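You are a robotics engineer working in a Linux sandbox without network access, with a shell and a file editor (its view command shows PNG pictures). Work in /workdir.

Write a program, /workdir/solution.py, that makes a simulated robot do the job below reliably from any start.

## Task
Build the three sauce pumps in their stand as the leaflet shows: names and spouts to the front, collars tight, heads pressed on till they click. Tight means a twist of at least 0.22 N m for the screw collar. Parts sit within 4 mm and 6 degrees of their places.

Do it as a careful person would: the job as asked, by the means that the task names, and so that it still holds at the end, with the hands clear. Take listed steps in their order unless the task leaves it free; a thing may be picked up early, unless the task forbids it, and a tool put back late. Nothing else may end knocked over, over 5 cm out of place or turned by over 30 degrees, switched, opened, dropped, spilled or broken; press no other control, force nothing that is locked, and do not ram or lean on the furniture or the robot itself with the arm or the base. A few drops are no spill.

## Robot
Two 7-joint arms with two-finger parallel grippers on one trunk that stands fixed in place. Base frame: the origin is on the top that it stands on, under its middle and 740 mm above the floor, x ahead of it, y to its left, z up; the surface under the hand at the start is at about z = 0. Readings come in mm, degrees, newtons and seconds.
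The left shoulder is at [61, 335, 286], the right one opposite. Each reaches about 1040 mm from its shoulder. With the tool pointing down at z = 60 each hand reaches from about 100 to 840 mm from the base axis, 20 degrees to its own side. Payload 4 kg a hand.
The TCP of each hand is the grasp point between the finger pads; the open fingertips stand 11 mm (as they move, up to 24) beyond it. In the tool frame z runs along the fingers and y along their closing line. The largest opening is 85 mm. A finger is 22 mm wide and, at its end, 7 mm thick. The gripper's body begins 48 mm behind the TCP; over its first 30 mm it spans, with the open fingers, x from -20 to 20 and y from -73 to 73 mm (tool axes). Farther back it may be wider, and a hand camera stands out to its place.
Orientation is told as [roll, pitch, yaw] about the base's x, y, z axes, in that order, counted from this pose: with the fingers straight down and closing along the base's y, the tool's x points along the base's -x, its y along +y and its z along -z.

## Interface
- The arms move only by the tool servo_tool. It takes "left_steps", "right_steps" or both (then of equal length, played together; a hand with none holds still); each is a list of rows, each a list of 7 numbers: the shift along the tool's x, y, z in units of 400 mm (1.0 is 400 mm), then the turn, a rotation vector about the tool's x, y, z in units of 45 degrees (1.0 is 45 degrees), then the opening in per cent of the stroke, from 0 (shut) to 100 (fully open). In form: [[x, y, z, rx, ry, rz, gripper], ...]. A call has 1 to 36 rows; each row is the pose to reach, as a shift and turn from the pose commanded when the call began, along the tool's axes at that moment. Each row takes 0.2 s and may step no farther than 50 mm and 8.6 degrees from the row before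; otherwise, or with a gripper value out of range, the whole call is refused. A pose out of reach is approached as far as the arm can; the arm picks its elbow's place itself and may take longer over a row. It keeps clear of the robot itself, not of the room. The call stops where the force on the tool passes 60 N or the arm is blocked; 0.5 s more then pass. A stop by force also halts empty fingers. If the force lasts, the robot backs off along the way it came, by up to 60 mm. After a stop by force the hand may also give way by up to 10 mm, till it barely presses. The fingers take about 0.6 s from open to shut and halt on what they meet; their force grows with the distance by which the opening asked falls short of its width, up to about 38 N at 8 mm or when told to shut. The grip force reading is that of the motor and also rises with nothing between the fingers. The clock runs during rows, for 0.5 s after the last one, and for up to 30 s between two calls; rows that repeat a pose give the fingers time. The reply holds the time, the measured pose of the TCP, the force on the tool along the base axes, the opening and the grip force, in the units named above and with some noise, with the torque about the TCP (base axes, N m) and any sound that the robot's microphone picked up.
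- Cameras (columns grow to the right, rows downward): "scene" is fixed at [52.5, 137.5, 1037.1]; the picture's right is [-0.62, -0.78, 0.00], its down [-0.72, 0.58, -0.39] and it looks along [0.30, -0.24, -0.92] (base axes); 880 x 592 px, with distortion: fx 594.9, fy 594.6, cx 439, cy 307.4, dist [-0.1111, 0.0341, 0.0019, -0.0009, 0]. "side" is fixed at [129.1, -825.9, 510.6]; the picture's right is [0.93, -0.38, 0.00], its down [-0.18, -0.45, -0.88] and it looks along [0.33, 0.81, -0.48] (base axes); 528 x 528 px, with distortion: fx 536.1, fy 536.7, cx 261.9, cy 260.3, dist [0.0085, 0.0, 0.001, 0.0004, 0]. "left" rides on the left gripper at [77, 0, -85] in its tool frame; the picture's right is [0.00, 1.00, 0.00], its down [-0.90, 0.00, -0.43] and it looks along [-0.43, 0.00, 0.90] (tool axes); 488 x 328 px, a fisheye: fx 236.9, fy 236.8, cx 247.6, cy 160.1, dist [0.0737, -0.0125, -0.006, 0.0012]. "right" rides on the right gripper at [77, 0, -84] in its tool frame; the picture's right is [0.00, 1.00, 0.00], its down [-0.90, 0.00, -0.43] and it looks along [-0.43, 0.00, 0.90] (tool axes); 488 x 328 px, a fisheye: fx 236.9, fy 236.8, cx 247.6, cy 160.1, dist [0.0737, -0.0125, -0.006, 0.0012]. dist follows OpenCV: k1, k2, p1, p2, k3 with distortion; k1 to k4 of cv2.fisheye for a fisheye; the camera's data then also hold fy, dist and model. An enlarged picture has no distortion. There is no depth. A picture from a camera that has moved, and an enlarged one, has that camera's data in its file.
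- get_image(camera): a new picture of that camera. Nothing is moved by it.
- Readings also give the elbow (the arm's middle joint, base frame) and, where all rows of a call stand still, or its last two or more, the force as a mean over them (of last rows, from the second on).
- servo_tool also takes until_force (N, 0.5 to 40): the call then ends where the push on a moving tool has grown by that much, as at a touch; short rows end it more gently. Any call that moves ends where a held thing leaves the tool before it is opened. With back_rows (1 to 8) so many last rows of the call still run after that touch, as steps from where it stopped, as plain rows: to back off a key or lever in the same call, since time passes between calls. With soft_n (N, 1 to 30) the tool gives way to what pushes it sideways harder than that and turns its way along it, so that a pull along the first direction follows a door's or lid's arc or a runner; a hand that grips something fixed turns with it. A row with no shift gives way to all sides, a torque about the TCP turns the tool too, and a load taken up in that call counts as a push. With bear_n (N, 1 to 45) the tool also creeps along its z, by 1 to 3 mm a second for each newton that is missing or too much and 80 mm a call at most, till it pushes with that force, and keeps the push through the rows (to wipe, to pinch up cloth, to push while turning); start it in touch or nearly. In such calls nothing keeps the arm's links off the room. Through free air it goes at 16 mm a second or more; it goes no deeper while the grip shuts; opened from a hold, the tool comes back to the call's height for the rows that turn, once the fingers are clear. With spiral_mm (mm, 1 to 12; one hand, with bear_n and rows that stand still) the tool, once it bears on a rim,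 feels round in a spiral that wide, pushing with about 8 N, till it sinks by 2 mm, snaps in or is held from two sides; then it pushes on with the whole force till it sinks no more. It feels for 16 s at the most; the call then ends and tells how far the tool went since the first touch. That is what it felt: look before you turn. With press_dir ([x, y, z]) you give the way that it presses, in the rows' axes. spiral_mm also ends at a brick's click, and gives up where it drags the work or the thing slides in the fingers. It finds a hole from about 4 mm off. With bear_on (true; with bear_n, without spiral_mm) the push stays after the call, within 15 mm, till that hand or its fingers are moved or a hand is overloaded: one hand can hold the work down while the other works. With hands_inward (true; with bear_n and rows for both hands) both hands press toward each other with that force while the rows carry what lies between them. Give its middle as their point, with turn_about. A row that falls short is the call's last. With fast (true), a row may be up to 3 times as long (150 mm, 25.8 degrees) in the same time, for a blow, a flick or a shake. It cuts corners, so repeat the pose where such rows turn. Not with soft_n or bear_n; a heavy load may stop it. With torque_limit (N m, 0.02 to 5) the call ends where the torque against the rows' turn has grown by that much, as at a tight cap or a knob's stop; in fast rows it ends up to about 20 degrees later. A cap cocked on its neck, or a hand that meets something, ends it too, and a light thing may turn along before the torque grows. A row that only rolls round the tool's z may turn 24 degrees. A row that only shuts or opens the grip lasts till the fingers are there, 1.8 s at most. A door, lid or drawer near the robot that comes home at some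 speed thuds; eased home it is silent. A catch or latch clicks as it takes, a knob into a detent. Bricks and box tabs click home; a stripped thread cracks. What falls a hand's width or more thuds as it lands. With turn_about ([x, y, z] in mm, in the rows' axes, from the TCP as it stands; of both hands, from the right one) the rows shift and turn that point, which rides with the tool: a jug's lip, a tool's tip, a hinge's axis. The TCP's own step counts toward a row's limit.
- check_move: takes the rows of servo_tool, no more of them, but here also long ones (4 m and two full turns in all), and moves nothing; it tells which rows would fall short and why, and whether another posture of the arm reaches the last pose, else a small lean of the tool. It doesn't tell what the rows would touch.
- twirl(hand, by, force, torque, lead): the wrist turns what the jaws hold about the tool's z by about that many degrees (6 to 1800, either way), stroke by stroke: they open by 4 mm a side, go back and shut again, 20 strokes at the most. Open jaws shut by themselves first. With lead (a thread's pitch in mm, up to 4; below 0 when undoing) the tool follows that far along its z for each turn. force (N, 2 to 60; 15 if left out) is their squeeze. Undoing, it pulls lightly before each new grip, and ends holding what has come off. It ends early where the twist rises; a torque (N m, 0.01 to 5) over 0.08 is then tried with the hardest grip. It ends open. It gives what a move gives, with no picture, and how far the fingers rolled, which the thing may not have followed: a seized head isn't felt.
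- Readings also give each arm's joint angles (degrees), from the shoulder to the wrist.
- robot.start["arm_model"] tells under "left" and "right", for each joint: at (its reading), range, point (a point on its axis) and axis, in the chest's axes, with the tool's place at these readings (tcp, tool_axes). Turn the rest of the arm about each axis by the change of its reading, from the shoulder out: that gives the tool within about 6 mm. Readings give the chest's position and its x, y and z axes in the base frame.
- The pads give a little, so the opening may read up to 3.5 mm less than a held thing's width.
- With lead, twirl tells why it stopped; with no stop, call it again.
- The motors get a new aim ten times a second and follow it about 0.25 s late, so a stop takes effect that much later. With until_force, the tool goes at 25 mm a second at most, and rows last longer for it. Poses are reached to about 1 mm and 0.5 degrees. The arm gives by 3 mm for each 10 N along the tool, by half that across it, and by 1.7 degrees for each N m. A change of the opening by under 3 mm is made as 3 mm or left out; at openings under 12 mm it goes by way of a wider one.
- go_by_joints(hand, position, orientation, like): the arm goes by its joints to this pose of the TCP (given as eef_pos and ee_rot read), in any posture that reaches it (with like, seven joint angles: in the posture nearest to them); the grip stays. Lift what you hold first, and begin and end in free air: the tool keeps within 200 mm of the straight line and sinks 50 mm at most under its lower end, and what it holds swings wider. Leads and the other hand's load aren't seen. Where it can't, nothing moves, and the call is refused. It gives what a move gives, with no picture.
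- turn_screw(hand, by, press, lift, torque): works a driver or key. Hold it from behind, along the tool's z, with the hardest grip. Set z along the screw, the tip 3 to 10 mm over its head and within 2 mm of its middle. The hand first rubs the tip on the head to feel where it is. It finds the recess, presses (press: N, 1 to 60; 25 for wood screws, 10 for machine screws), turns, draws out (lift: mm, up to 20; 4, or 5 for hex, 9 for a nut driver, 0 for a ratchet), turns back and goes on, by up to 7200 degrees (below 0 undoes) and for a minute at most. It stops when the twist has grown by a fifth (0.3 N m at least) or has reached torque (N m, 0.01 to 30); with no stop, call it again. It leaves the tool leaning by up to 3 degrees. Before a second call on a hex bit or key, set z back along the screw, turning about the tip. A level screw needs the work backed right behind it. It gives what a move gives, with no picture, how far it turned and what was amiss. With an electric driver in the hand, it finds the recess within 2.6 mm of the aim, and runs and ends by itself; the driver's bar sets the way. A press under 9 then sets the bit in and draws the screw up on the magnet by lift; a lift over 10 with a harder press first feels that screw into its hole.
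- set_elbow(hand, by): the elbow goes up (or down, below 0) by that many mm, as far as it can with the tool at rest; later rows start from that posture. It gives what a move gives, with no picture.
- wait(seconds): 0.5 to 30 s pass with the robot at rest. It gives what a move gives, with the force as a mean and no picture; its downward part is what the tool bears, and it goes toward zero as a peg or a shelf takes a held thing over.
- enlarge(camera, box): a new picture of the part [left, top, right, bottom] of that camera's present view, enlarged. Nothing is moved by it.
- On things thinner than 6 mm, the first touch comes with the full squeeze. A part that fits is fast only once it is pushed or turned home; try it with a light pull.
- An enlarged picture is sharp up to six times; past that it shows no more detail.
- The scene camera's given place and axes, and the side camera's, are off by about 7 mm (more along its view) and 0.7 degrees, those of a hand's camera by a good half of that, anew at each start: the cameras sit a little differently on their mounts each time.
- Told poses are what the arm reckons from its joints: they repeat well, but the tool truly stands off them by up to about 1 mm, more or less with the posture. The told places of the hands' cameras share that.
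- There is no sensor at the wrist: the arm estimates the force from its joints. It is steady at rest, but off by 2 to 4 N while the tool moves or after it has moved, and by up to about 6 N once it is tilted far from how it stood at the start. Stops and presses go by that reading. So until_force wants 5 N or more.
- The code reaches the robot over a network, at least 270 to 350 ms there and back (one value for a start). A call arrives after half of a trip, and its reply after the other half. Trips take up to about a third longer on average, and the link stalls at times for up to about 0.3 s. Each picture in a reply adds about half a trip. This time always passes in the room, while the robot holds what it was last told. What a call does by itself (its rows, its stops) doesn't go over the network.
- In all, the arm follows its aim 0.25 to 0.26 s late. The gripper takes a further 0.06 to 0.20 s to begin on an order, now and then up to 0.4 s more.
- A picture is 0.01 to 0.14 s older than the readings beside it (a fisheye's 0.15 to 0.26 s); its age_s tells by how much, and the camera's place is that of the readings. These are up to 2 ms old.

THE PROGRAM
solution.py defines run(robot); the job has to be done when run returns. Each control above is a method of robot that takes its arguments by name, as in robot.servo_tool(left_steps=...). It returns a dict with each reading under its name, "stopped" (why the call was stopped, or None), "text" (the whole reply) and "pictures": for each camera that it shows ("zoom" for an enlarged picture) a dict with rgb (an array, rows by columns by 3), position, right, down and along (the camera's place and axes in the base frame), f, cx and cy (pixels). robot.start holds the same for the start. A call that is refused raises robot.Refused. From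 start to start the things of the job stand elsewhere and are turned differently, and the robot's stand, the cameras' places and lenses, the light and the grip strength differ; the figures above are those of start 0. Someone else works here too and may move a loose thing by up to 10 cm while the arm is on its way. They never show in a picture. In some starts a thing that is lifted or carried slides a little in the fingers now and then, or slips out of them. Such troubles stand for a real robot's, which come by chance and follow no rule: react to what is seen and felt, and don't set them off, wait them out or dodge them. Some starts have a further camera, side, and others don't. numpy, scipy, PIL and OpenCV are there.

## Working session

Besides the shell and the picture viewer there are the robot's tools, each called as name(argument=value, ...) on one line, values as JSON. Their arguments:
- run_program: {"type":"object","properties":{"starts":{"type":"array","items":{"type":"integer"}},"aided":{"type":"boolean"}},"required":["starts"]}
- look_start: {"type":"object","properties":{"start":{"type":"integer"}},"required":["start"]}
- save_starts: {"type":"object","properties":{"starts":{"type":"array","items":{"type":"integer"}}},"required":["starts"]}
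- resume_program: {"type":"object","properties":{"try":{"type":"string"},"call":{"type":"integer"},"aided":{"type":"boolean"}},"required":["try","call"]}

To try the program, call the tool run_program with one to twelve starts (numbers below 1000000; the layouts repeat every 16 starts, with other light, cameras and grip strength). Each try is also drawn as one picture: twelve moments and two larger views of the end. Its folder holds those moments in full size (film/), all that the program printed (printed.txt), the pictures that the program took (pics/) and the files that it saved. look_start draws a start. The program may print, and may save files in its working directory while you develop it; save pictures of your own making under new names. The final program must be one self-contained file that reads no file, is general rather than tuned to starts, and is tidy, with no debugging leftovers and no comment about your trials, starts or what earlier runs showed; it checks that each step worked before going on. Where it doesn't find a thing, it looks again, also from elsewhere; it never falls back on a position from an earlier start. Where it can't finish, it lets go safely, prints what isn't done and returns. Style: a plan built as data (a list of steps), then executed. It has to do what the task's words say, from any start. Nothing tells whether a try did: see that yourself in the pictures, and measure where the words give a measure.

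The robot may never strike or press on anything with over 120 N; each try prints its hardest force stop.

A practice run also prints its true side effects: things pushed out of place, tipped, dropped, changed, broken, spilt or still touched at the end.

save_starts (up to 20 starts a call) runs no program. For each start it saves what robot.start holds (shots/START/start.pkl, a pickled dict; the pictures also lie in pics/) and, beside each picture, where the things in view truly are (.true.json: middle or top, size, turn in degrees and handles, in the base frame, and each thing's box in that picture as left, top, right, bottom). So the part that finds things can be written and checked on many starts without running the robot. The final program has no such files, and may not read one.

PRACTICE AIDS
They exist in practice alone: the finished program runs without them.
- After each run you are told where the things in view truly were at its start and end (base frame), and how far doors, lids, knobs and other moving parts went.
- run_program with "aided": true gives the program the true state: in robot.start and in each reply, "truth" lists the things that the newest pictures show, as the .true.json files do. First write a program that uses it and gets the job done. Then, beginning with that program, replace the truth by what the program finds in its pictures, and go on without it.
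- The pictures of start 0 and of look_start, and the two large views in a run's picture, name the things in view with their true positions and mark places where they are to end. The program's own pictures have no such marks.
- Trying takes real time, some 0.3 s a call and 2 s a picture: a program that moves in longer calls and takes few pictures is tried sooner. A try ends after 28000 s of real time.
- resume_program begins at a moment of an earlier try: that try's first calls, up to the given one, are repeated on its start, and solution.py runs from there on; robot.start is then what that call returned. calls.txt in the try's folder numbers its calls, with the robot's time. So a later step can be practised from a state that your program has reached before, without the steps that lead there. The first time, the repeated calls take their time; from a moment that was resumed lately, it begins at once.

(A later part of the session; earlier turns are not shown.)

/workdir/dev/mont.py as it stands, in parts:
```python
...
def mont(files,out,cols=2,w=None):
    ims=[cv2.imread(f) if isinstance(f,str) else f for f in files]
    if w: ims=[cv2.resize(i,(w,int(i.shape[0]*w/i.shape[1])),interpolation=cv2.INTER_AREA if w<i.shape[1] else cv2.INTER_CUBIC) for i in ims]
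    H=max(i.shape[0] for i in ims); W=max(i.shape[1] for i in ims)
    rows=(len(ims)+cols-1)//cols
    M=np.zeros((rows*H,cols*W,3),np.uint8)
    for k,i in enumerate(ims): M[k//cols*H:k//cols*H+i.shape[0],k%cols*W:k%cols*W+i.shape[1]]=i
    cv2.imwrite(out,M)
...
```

View /workdir/v/a.png

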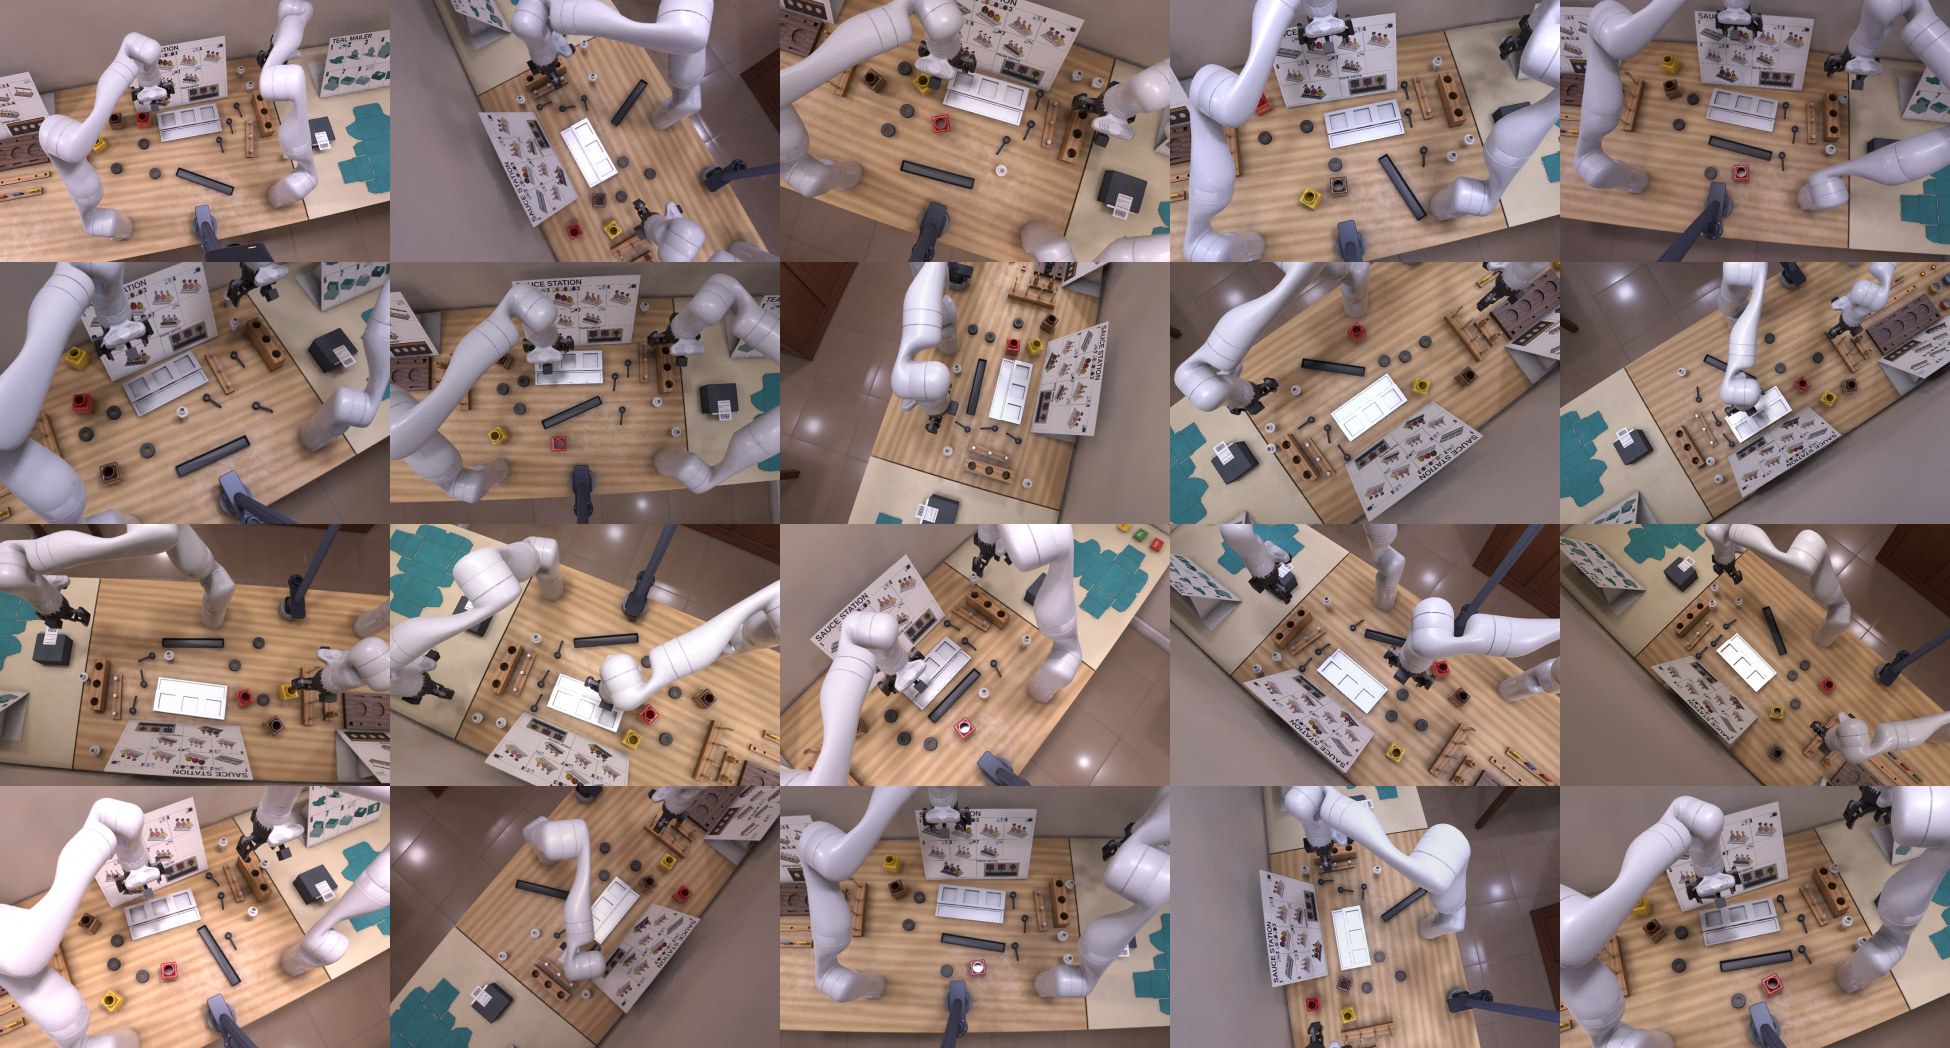

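View /workdir/v/b.png

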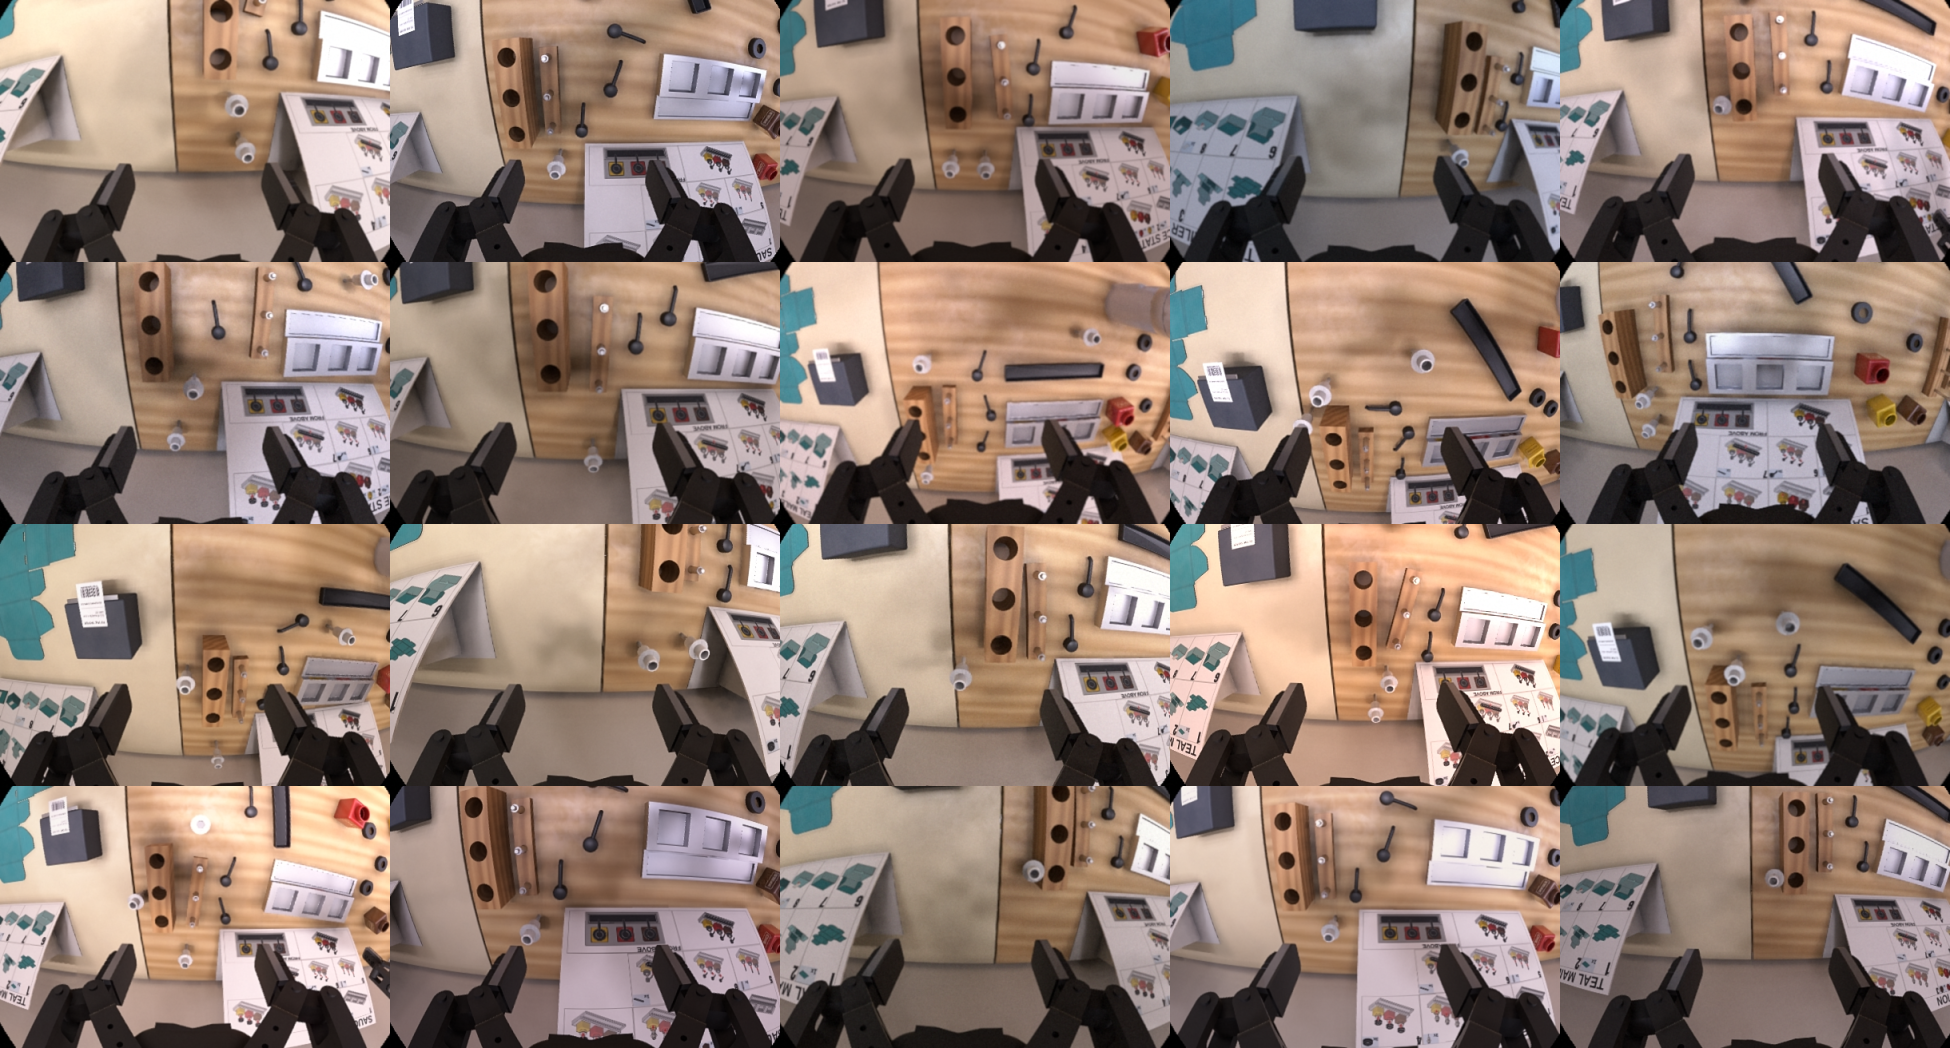

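```bash
cd /workdir; cat > dev/m2.py <<'EOF'
import numpy as np, json, cv2, sys
sys.path.insert(0,'dev'); from mont import mont
out=[]
# rectify onto the plane y=40 through the part's axis: 8 px per mm, grid every 5 mm
for f,zc,half in (('006_start2/pics/053',300,55),('006_start2/pics/081',297,55),('006_start2/pics/113',297,28),('007_start2/pics/147',297,28),('007_start2/pics/173',297,42)):
    c=json.load(open(f'runs/{f}_zoom.json')); im=cv2.imread(f'runs/{f}_zoom.png')
    s=660/(2*half); xc=330-(20 if '173' in f else 0)
    X,Z=np.meshgrid(xc-half+np.arange(660)/s, zc+half-np.arange(660)/s)
    P=np.stack([X,0*X+40,Z],-1)-c['position']
    u=c['cx']+c['f']*(P@c['right'])/(P@c['along']); v=c['cy']+c['f']*(P@c['down'])/(P@c['along'])
    o=cv2.remap(im,u.astype('f'),v.astype('f'),cv2.INTER_CUBIC)
    o=(255*(o/255.)**0.7).astype(np.uint8)
    cv2.putText(o,f'{s:.2f}px/mm',(5,20),0,0.6,(0,255,0),1)
    out.append(o)
mont(out,'v/a.png',3)
EOF
python3 dev/m2.py
```

```text
(no output)
```

View /workdir/v/a.png

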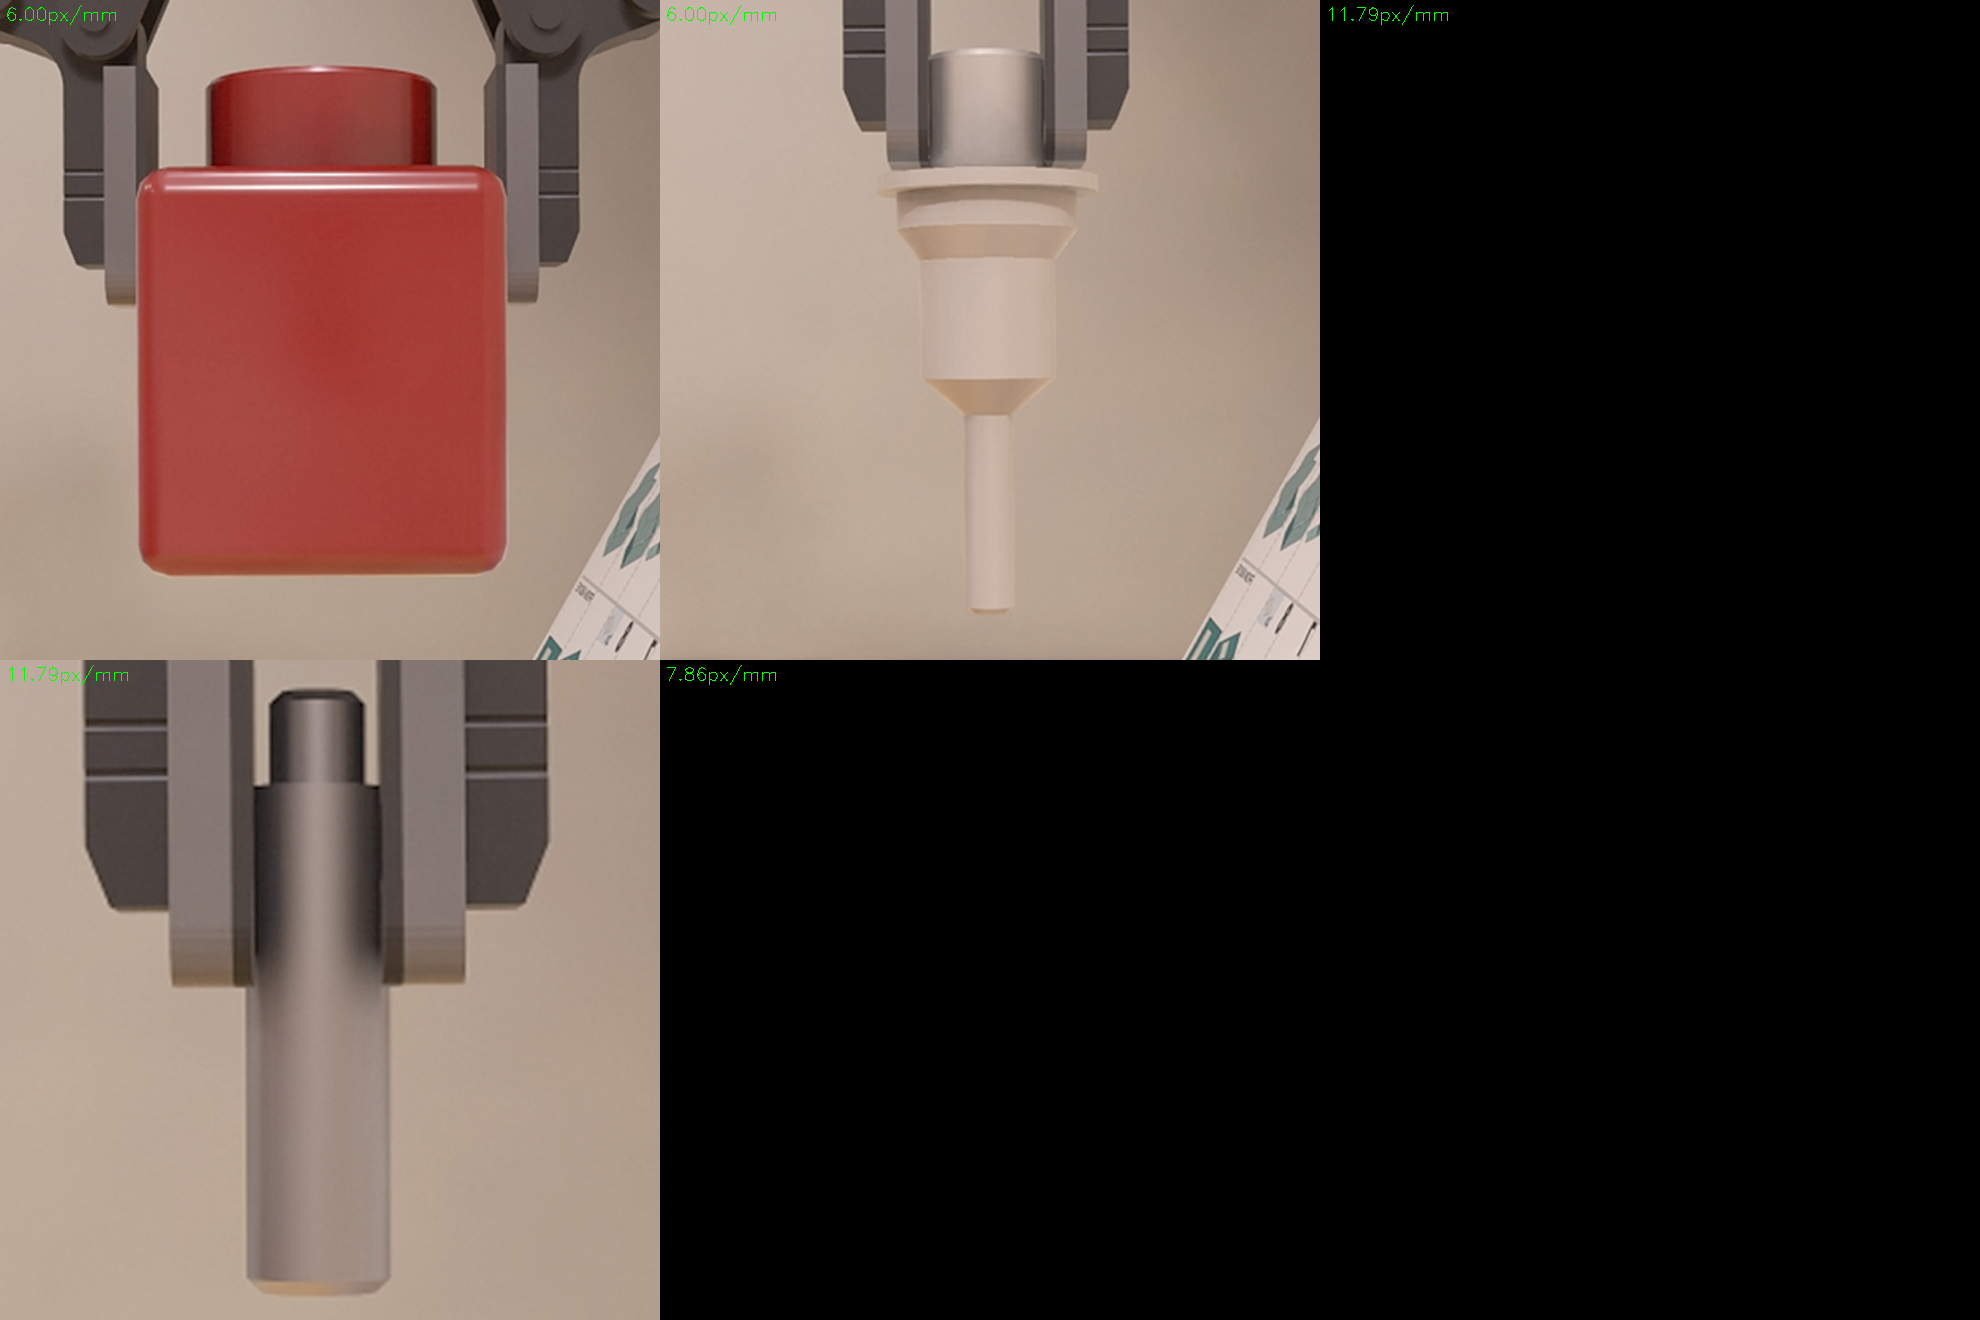

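```bash
cd /workdir; ls runs/006_start2/pics/*zoom.png | xargs -n1 basename | tr '\n' ' '; echo; ls runs/007_start2/pics/*zoom.png | xargs -n1 basename | tr '\n' ' '; for f in runs/00[67]_start2/pics/*zoom.json; do python3 -c "
import json,sys; c=json.load(open('$f')); print('$f'[5:],c['position'],c['f']) if c['position'][1]>300 else 0"; done
```

```text
053_zoom.png 055_zoom.png 058_zoom.png 063_zoom.png 069_zoom.png 075_zoom.png 078_zoom.png 081_zoom.png 083_zoom.png 085_zoom.png 093_zoom.png 098_zoom.png 110_zoom.png 113_zoom.png 118_zoom.png 120_zoom.png 122_zoom.png 130_zoom.png 135_zoom.png 
141_zoom.png 144_zoom.png 147_zoom.png 149_zoom.png 151_zoom.png 155_zoom.png 163_zoom.png 170_zoom.png 173_zoom.png 175_zoom.png 178_zoom.png 180_zoom.png 186_zoom.png 207_zoom.png 211_zoom.png 006_start2/pics/053_zoom.json [329.2, 339.0, 295.1] 1128.2
006_start2/pics/055_zoom.json [329.3, 339.0, 295.1] 1128.2
006_start2/pics/058_zoom.json [329.3, 339.0, 295.1] 1128.2
006_start2/pics/081_zoom.json [329.2, 339.0, 295.1] 1128.2
006_start2/pics/083_zoom.json [329.3, 339.0, 295.1] 1128.2
006_start2/pics/085_zoom.json [329.3, 339.0, 295.1] 1128.2
006_start2/pics/118_zoom.json [329.9, 339.5, 295.7] 1820.5
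006_start2/pics/120_zoom.json [329.9, 339.5, 295.7] 1820.5
006_start2/pics/122_zoom.json [329.9, 339.6, 295.7] 1820.5
007_start2/pics/147_zoom.json [329.6, 339.5, 295.8] 1820.5
007_start2/pics/149_zoom.json [329.7, 339.6, 295.9] 1820.5
007_start2/pics/151_zoom.json [329.7, 339.5, 295.9] 1820.5
007_start2/pics/175_zoom.json [329.6, 339.7, 295.8] 1260.2
007_start2/pics/178_zoom.json [329.7, 339.6, 295.8] 1260.2
007_start2/pics/180_zoom.json [329.7, 339.5, 295.9] 1260.2
007_start2/pics/211_zoom.json [34.5, 807.4, 347.2] 713.3
```

```bash
cd /workdir; sed -i "s#(('006_start2/pics/053',300,55),('006_start2/pics/081',297,55),('006_start2/pics/113',297,28),('007_start2/pics/147',297,28),('007_start2/pics/173',297,42))#(('006_start2/pics/118',297,28),('007_start2/pics/175',297,42),('006_start2/pics/120',297,28))#; s/'173' in f/'175' in f/" dev/m2.py; python3 dev/m2.py
```

```text
(no output)
```

View /workdir/v/a.png

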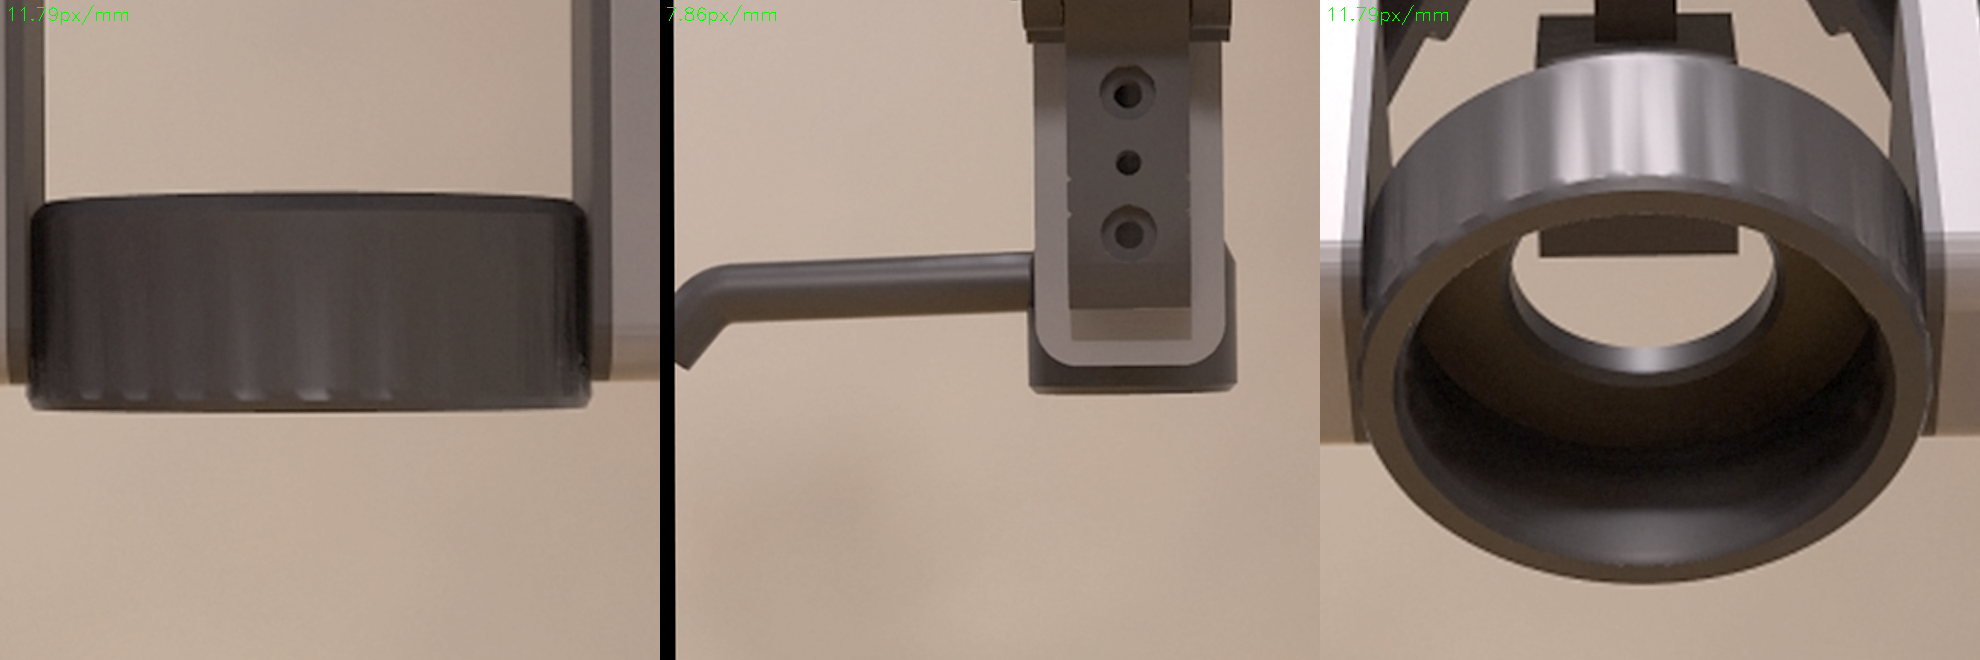

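```bash
cd /workdir; ls; ls dev runs v | head -100; cat dev/lib0.py
```

```text
dev
pics
runs
shots
solution.py
start0
v
dev:
e1.py
e2.py
e3.py
e4.py
kin.py
lib0.py
m1.py
m2.py
mont.py

runs:
002_start7
003_start2
004_start1
005_start2
006_start2
007_start2
008_start2

v:
a.png
b.png
sc0.png
sc1.png
sc2.png
sc3.png
import numpy as np, time
from scipy.spatial.transform import Rotation as Rot
R0=np.diag([-1.,1,-1])
def rot_of(rpy): return Rot.from_euler('xyz',rpy,degrees=True).as_matrix()@R0
def rpy_of(R): return Rot.from_matrix(R@R0).as_euler('xyz',degrees=True)
def Rz(a): return Rot.from_euler('z',a,degrees=True).as_matrix()
def Ry(a): return Rot.from_euler('y',a,degrees=True).as_matrix()
def Rx(a): return Rot.from_euler('x',a,degrees=True).as_matrix()
def tool(yaw,tilt=0): return Rz(yaw)@Ry(tilt)@R0
class Bot:
    def __init__(s,robot):
        s.r=robot; s.last=robot.start; s.g={'left':100,'right':100}
    def pose(s,h): return np.array(s.last[h+'_eef_pos']),rot_of(s.last[h+'_ee_rot'])
    def call(s,name,**k):
        t=time.time()
        r=getattr(s.r,name)(**k)
        if 'left_eef_pos' in r or 'right_eef_pos' in r: s.last={**s.last,**r}
        return r
    def show(s,h,r,tag=''):
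        print(tag,h,'t',r.get('t'),'p',r.get(h+'_eef_pos'),'r',r.get(h+'_ee_rot'),'F',r.get(h+'_contact_force'),'T',r.get(h+'_ft_torque'),'w',r.get(h+'_width'),'gf',r.get(h+'_grip_force'),'stop',r['stopped'],list(r['pictures']))
        ex=[l for l in r['text'].split('\n') if not l.startswith(('left_','right_','t:','chest')) and 'joints allow' not in l]
        if ex: print('    ',ex)
    def move(s,h,p=None,R=None,g=None,step=40,ang=8,hold=0,tag='',**kw):
        p0,Rc=s.pose(h)
        p=p0 if p is None else np.array(p,float); R=Rc if R is None else R
        if g is not None: s.g[h]=g
        d=Rc.T@(p-p0); w=Rot.from_matrix(Rc.T@R).as_rotvec(degrees=True)
        n=int(max(1,np.ceil(np.linalg.norm(d)/step),np.ceil(np.linalg.norm(w)/ang)))
        if n+hold>36:
            f=30/n
            s.move(h,p0+(p-p0)*f,Rc@Rot.from_rotvec(w*f,degrees=True).as_matrix(),None,step,ang,0,tag,**kw)
            return s.move(h,p,R,None,step,ang,hold,tag,**kw)
        rows=[[*(d*min(1,(i+1)/n)/400),*(w*min(1,(i+1)/n)/45),s.g[h]] for i in range(n+hold)]
        rows=[[float(x) for x in r] for r in rows]
        r=s.call('servo_tool',**{h+'_steps':rows},**kw)
        s.show(h,r,tag)
        return r
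    def grip(s,h,g,tag='grip'):
        s.g[h]=g
        r=s.call('servo_tool',**{h+'_steps':[[0,0,0,0,0,0,g]]})
        s.show(h,r,tag); return r
    def zoom(s,h,pt,half=60,cam=None):
        import cv2
        if cam is None:
            p,R=s.pose(h)
            C=p+R@np.array([77,0,-84.5]); M=R@np.array([[0,1,0],[-.9023,0,-.4311],[-.4311,0,.9023]]).T
            q=M.T@(np.array(pt)-C); rr=np.hypot(q[0],q[1]); th=np.arctan2(rr,q[2]); k=[0.0737,-0.0125,-0.006,0.0012]
            td=th*(1+k[0]*th**2+k[1]*th**4+k[2]*th**6+k[3]*th**8)
            u=247.6+236.9*td*q[0]/rr; v=160.1+236.9*td*q[1]/rr
        box=[int(max(0,u-half*1.5)),int(max(0,v-half)),int(min(488,u+half*1.5)),int(min(328,v+half))]
        r=s.r.enlarge(camera=h,box=box)
        p=r['pictures']['zoom']
        print('zoom',box,r['text'],{a:(b if a!='rgb' else b.shape) for a,b in p.items()})
        return p
    def view(s,h,pt,yaw,elev,dist):
        R=tool(yaw,-(90-elev-25.5))
        al=R@np.array([-.4311,0,.9023])
        C=np.array(pt)-al*dist
        return s.move(h,C-R@np.array([77,0,-84.5]),R)
UP,FORE,HAND=420.8,314.4,309.5
LIM=np.array([[-175,175],[-126,126],[-175,175],[2,145],[-175,175],[-117,117],[-175,175]],float)
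SH={'left':np.array([60,330,285.8]),'right':np.array([60,-330,285.8])}
SG={'left':np.array([-1,1,1,1,1,1,1]),'right':np.array([1,1,-1,1,-1,1,-1])}
def wrap(a): return (np.asarray(a)+180)%360-180
def ik(h,p,R,sw):
    w=np.array(p)-R[:,2]*HAND-SH[h]; d=np.linalg.norm(w)
    c=(d*d-UP*UP-FORE*FORE)/(2*UP*FORE)
    if abs(c)>=1: return []
    q4=np.arccos(c); n=w/d
    up=np.array([0,0,1.])-n*n[2]; up/=np.linalg.norm(up); side=np.cross(n,up)
    a=(d*d+UP*UP-FORE*FORE)/(2*d); b=np.sqrt(UP*UP-a*a)
    e=n*a+b*(up*np.cos(np.radians(sw))+side*np.sin(np.radians(sw)))
    z=e/UP; y=np.cross(z,w-e); y/=np.linalg.norm(y); A=np.column_stack([np.cross(y,z),y,z])
    B=(A@Ry(np.degrees(q4))).T@R@Rz(180)
    def zyz(M):
        return np.degrees([np.arctan2(M[1,2],M[0,2]),np.arccos(np.clip(M[2,2],-1,1)),np.arctan2(M[2,1],-M[2,0])])
    out=[]
    s0=zyz(A); w0=zyz(B)
    for s in (s0,s0*[1,-1,1]+[180,0,180]):
        for t in (w0,w0*[1,-1,1]+[180,0,180]):
            q=wrap(np.array([*s,np.degrees(q4),*t])*SG[h])
            out.append(q)
    return out
def best(h,p,R):
    c=[]
    for sw in range(-60,61,5):
        for q in ik(h,p,R,sw):
            m=np.minimum(q-LIM[:,0],LIM[:,1]-q)
            if m.min()<1: continue
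            c.append((abs(sw)+np.sum(np.maximum(0,25-m))*2+0.3*abs(q[2])+0.3*abs(q[4]),q))
    return min(c,key=lambda x:x[0])[1] if c else None
def gj(s,h,p,R,tag='gj'):
    q=best(h,p,R)
    r=s.call('go_by_joints',hand=h,position=[float(x) for x in p],orientation=[float(x) for x in rpy_of(R)],like=[float(x) for x in q])
    s.show(h,r,tag); print('     want',np.round(p,1),np.round(q),'got',r[h+'_joint angles'])
    return r
Bot.gj=gj
def tip(w): return 11+np.sqrt(57.5**2-(37-(85-w)/2)**2)-44
def pct(w): return float(np.clip(w/85*100,0,100))
```

```bash
cd /workdir; cat dev/kin.py; cat dev/e4.py; cat dev/mont.py; cat shots/2/pics/000_scene.true.json | head -60
```

```text
import numpy as np, pickle
from scipy.spatial.transform import Rotation as Rot
def fk(m,q):
    R=np.eye(3); t=np.zeros(3); pts=[]
    for i in range(7):
        p=np.array(m['point'][i]); a=np.array(m['axis'][i]); a=a/np.linalg.norm(a)
        pts.append(R@p+t)
        Ri=Rot.from_rotvec(a*np.radians(q[i]-m['at'][i])).as_matrix()
        t=t+R@(p-Ri@p); R=R@Ri
    return R@np.array(m['tcp'])+t, R@np.array(m['tool_axes']).T, np.array(pts)
if __name__=='__main__':
    np.set_printoptions(precision=2,suppress=True)
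    for i in (0,7):
        s=pickle.load(open(f'shots/{i}/start.pkl','rb'))
        for h in ('left','right'):
            p,R,pts=fk(s['arm_model'][h],np.zeros(7))
            print(h,p,'\n',R,'\n',pts)
def run(robot):
    b=Bot(robot); H='right'; b.g[H]=0
    def own():
        return robot.enlarge(camera=H,box=[187,130,307,250])
    def fine(p,R):
        for i in range(3):
            b.move(H,p,R,tag='fine')
            if np.linalg.norm(b.pose(H)[0]-p)<0.5: break
    def tr(*ns):
        r=robot.get_image(camera='side'); print('   ',[(t['name'][5:],t['centre'],t['yaw'],t['tilt']) for t in r['truth'] if any(n in t['name'] for n in ns) and t['centre'][2]>46])
    def step(d,n=3):
        r=b.call('servo_tool',right_steps=[[0,0,d/400,0,0,0,b.g[H]]]*n); b.show(H,r,'step'); return r
    P=np.array([480.5,-31,0.])
    for i in range(16):
        r=step(1.5)
        if r['right_contact_force'][2]>27: break
    tr('plunger','barrel')
    b.grip(H,pct(40)); b.move(H,[P[0],P[1],220]); tr('plunger','barrel')
    b.grip(H,0); fine([P[0],P[1],172],tool(90))
    b.move(H,[P[0],P[1],150],until_force=6,tag='touch')
    for i in range(12):
        r=step(2)
        if r['right_contact_force'][2]>48: break
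    tr('plunger','barrel')
    b.move(H,[P[0],P[1],220]); tr('plunger','barrel')
    b.grip(H,pct(40))
    d=Rz(-106-90)@np.array([1,0,0]); c=np.array([311,-136,0])-24*d
    b.move(H,[c[0],c[1],200],tool(164)); b.move(H,[c[0],c[1],60]); fine([c[0],c[1],28],tool(164))
    b.grip(H,0); b.move(H,[c[0],c[1],200])
    b.move(H,[P[0],P[1],230],tool(182))
    fine([P[0],P[1],175],tool(182))
    b.move(H,[P[0],P[1],130],until_force=6,tag='head down'); tr('head','plunger')
    for i in range(16):
        r=step(1.2)
        if r['right_contact_force'][2]>27: break
    tr('head','plunger')
    b.grip(H,pct(50)); b.move(H,[P[0],P[1],240]); tr('head','plunger','barrel','crock')
    b.call('wait',seconds=20); tr('head','plunger')
    b.grip(H,0); fine([P[0],P[1],185],tool(182))
    b.move(H,[P[0],P[1],160],until_force=6,tag='touch')
    for i in range(12):
        r=step(2)
        if r['right_contact_force'][2]>48: break
    tr('head','plunger')
    b.move(H,[P[0],P[1],240]); tr('head','plunger','barrel','crock')
import sys, cv2, numpy as np
def mont(files,out,cols=2,w=None):
    ims=[cv2.imread(f) if isinstance(f,str) else f for f in files]
    if w: ims=[cv2.resize(i,(w,int(i.shape[0]*w/i.shape[1])),interpolation=cv2.INTER_AREA if w<i.shape[1] else cv2.INTER_CUBIC) for i in ims]
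    H=max(i.shape[0] for i in ims); W=max(i.shape[1] for i in ims)
    rows=(len(ims)+cols-1)//cols
    M=np.zeros((rows*H,cols*W,3),np.uint8)
    for k,i in enumerate(ims): M[k//cols*H:k//cols*H+i.shape[0],k%cols*W:k%cols*W+i.shape[1]]=i
    cv2.imwrite(out,M)
if __name__=='__main__':
    mont(sys.argv[4:],sys.argv[1],int(sys.argv[2]),int(sys.argv[3]) or None)
{"time_s": 0.0, "things": [{"name": "pump stand", "centre": [454.0, -32.0, 13.0], "size": [270.0, 132.0, 26.0], "yaw": -88.0, "tilt": 0, "foot_top_z": [0.0, 26.0], "box": [305, 242, 459, 384]}, {"name": "steak crock", "centre": [382.0, 345.0, 39.0], "size": [56.0, 56.0, 78.0], "yaw": 70.0, "tilt": 0, "foot_top_z": [0.0, 78.0], "box": [192, 441, 240, 485]}, {"name": "pump barrel", "centre": [229.0, -153.0, 45.0], "size": [36.0, 36.0, 90.0], "yaw": 167.0, "tilt": 0, "foot_top_z": [0.0, 90.0], "box": [498, 354, 520, 375]}, {"name": "pump plunger", "centre": [367.0, -275.0, 30.0], "size": [12.0, 12.0, 50.0], "yaw": -83.0, "tilt": 0, "foot_top_z": [5.0, 55.0], "box": [509, 266, 518, 279]}, {"name": "chili crock", "centre": [313.0, 79.0, 39.0], "size": [56.0, 56.0, 78.0], "yaw": -63.0, "tilt": 0, "foot_top_z": [0.0, 78.0], "box": [348, 383, 392, 430]}, {"name": "pump barrel", "centre": [607.0, -299.0, 45.0], "size": [36.0, 36.0, 90.0], "yaw": 168.0, "tilt": 0, "foot_top_z": [0.0, 90.0], "box": [440, 154, 458, 184]}, {"name": "pump plunger", "centre": [433.0, -267.0, 30.0], "size": [12.0, 12.0, 50.0], "yaw": -83.0, "tilt": 0, "foot_top_z": [5.0, 55.0], "box": [485, 242, 493, 255]}, {"name": "mustard crock", "centre": [427.0, 177.0, 39.0], "size": [56.0, 56.0, 78.0], "yaw": 149.0, "tilt": 0, "foot_top_z": [0.0, 78.0], "box": [267, 366, 307, 406]}, {"name": "pump barrel", "centre": [604.0, -370.0, 45.0], "size": [36.0, 36.0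, 90.0], "yaw": -39.0, "tilt": 0, "foot_top_z": [0.0, 90.0], "box": [471, 137, 489, 167]}, {"name": "pump plunger", "centre": [498.0, -258.0, 30.0], "size": [12.0, 12.0, 50.0], "yaw": -83.0, "tilt": 0, "foot_top_z": [5.0, 55.0], "box": [461, 218, 468, 231]}, {"name": "drip pan", "centre": [151.0, 41.0, 9.0], "size": [250.0, 38.0, 18.0], "yaw": 94.0, "tilt": 0, "foot_top_z": [0.0, 18.0], "box": [378, 419, 505, 530]}, {"name": "screw collar", "centre": [461.0, 267.0, 9.0], "size": [47.0, 47.0, 17.0], "yaw": 96.0, "tilt": 0, "foot_top_z": [0.0, 17.0], "box": [223, 387, 251, 415]}, {"name": "pump head", "centre": [311.0, -136.0, 11.0], "size": [26.0, 74.0, 21.0], "yaw": -106.0, "tilt": 0, "foot_top_z": [0.0, 21.0], "box": [459, 322, 479, 361]}, {"name": "screw collar", "centre": [323.0, 209.0, 9.0], "size": [47.0, 47.0, 17.0], "yaw": 33.0, "tilt": 0, "foot_top_z": [0.0, 17.0], "box": [291, 433, 320, 462]}, {"name": "pump head", "centre": [388.0, -203.0, 11.0], "size": [26.0, 74.0, 21.0], "yaw": -97.0, "tilt": 0, "foot_top_z": [0.0, 21.0], "box": [462, 272, 486, 306]}, {"name": "screw collar", "centre": [240.0, 249.0, 9.0], "size": [47.0, 47.0, 17.0], "yaw": -84.0, "tilt": 0, "foot_top_z": [0.0, 17.0], "box": [297, 487, 326, 516]}]}
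```

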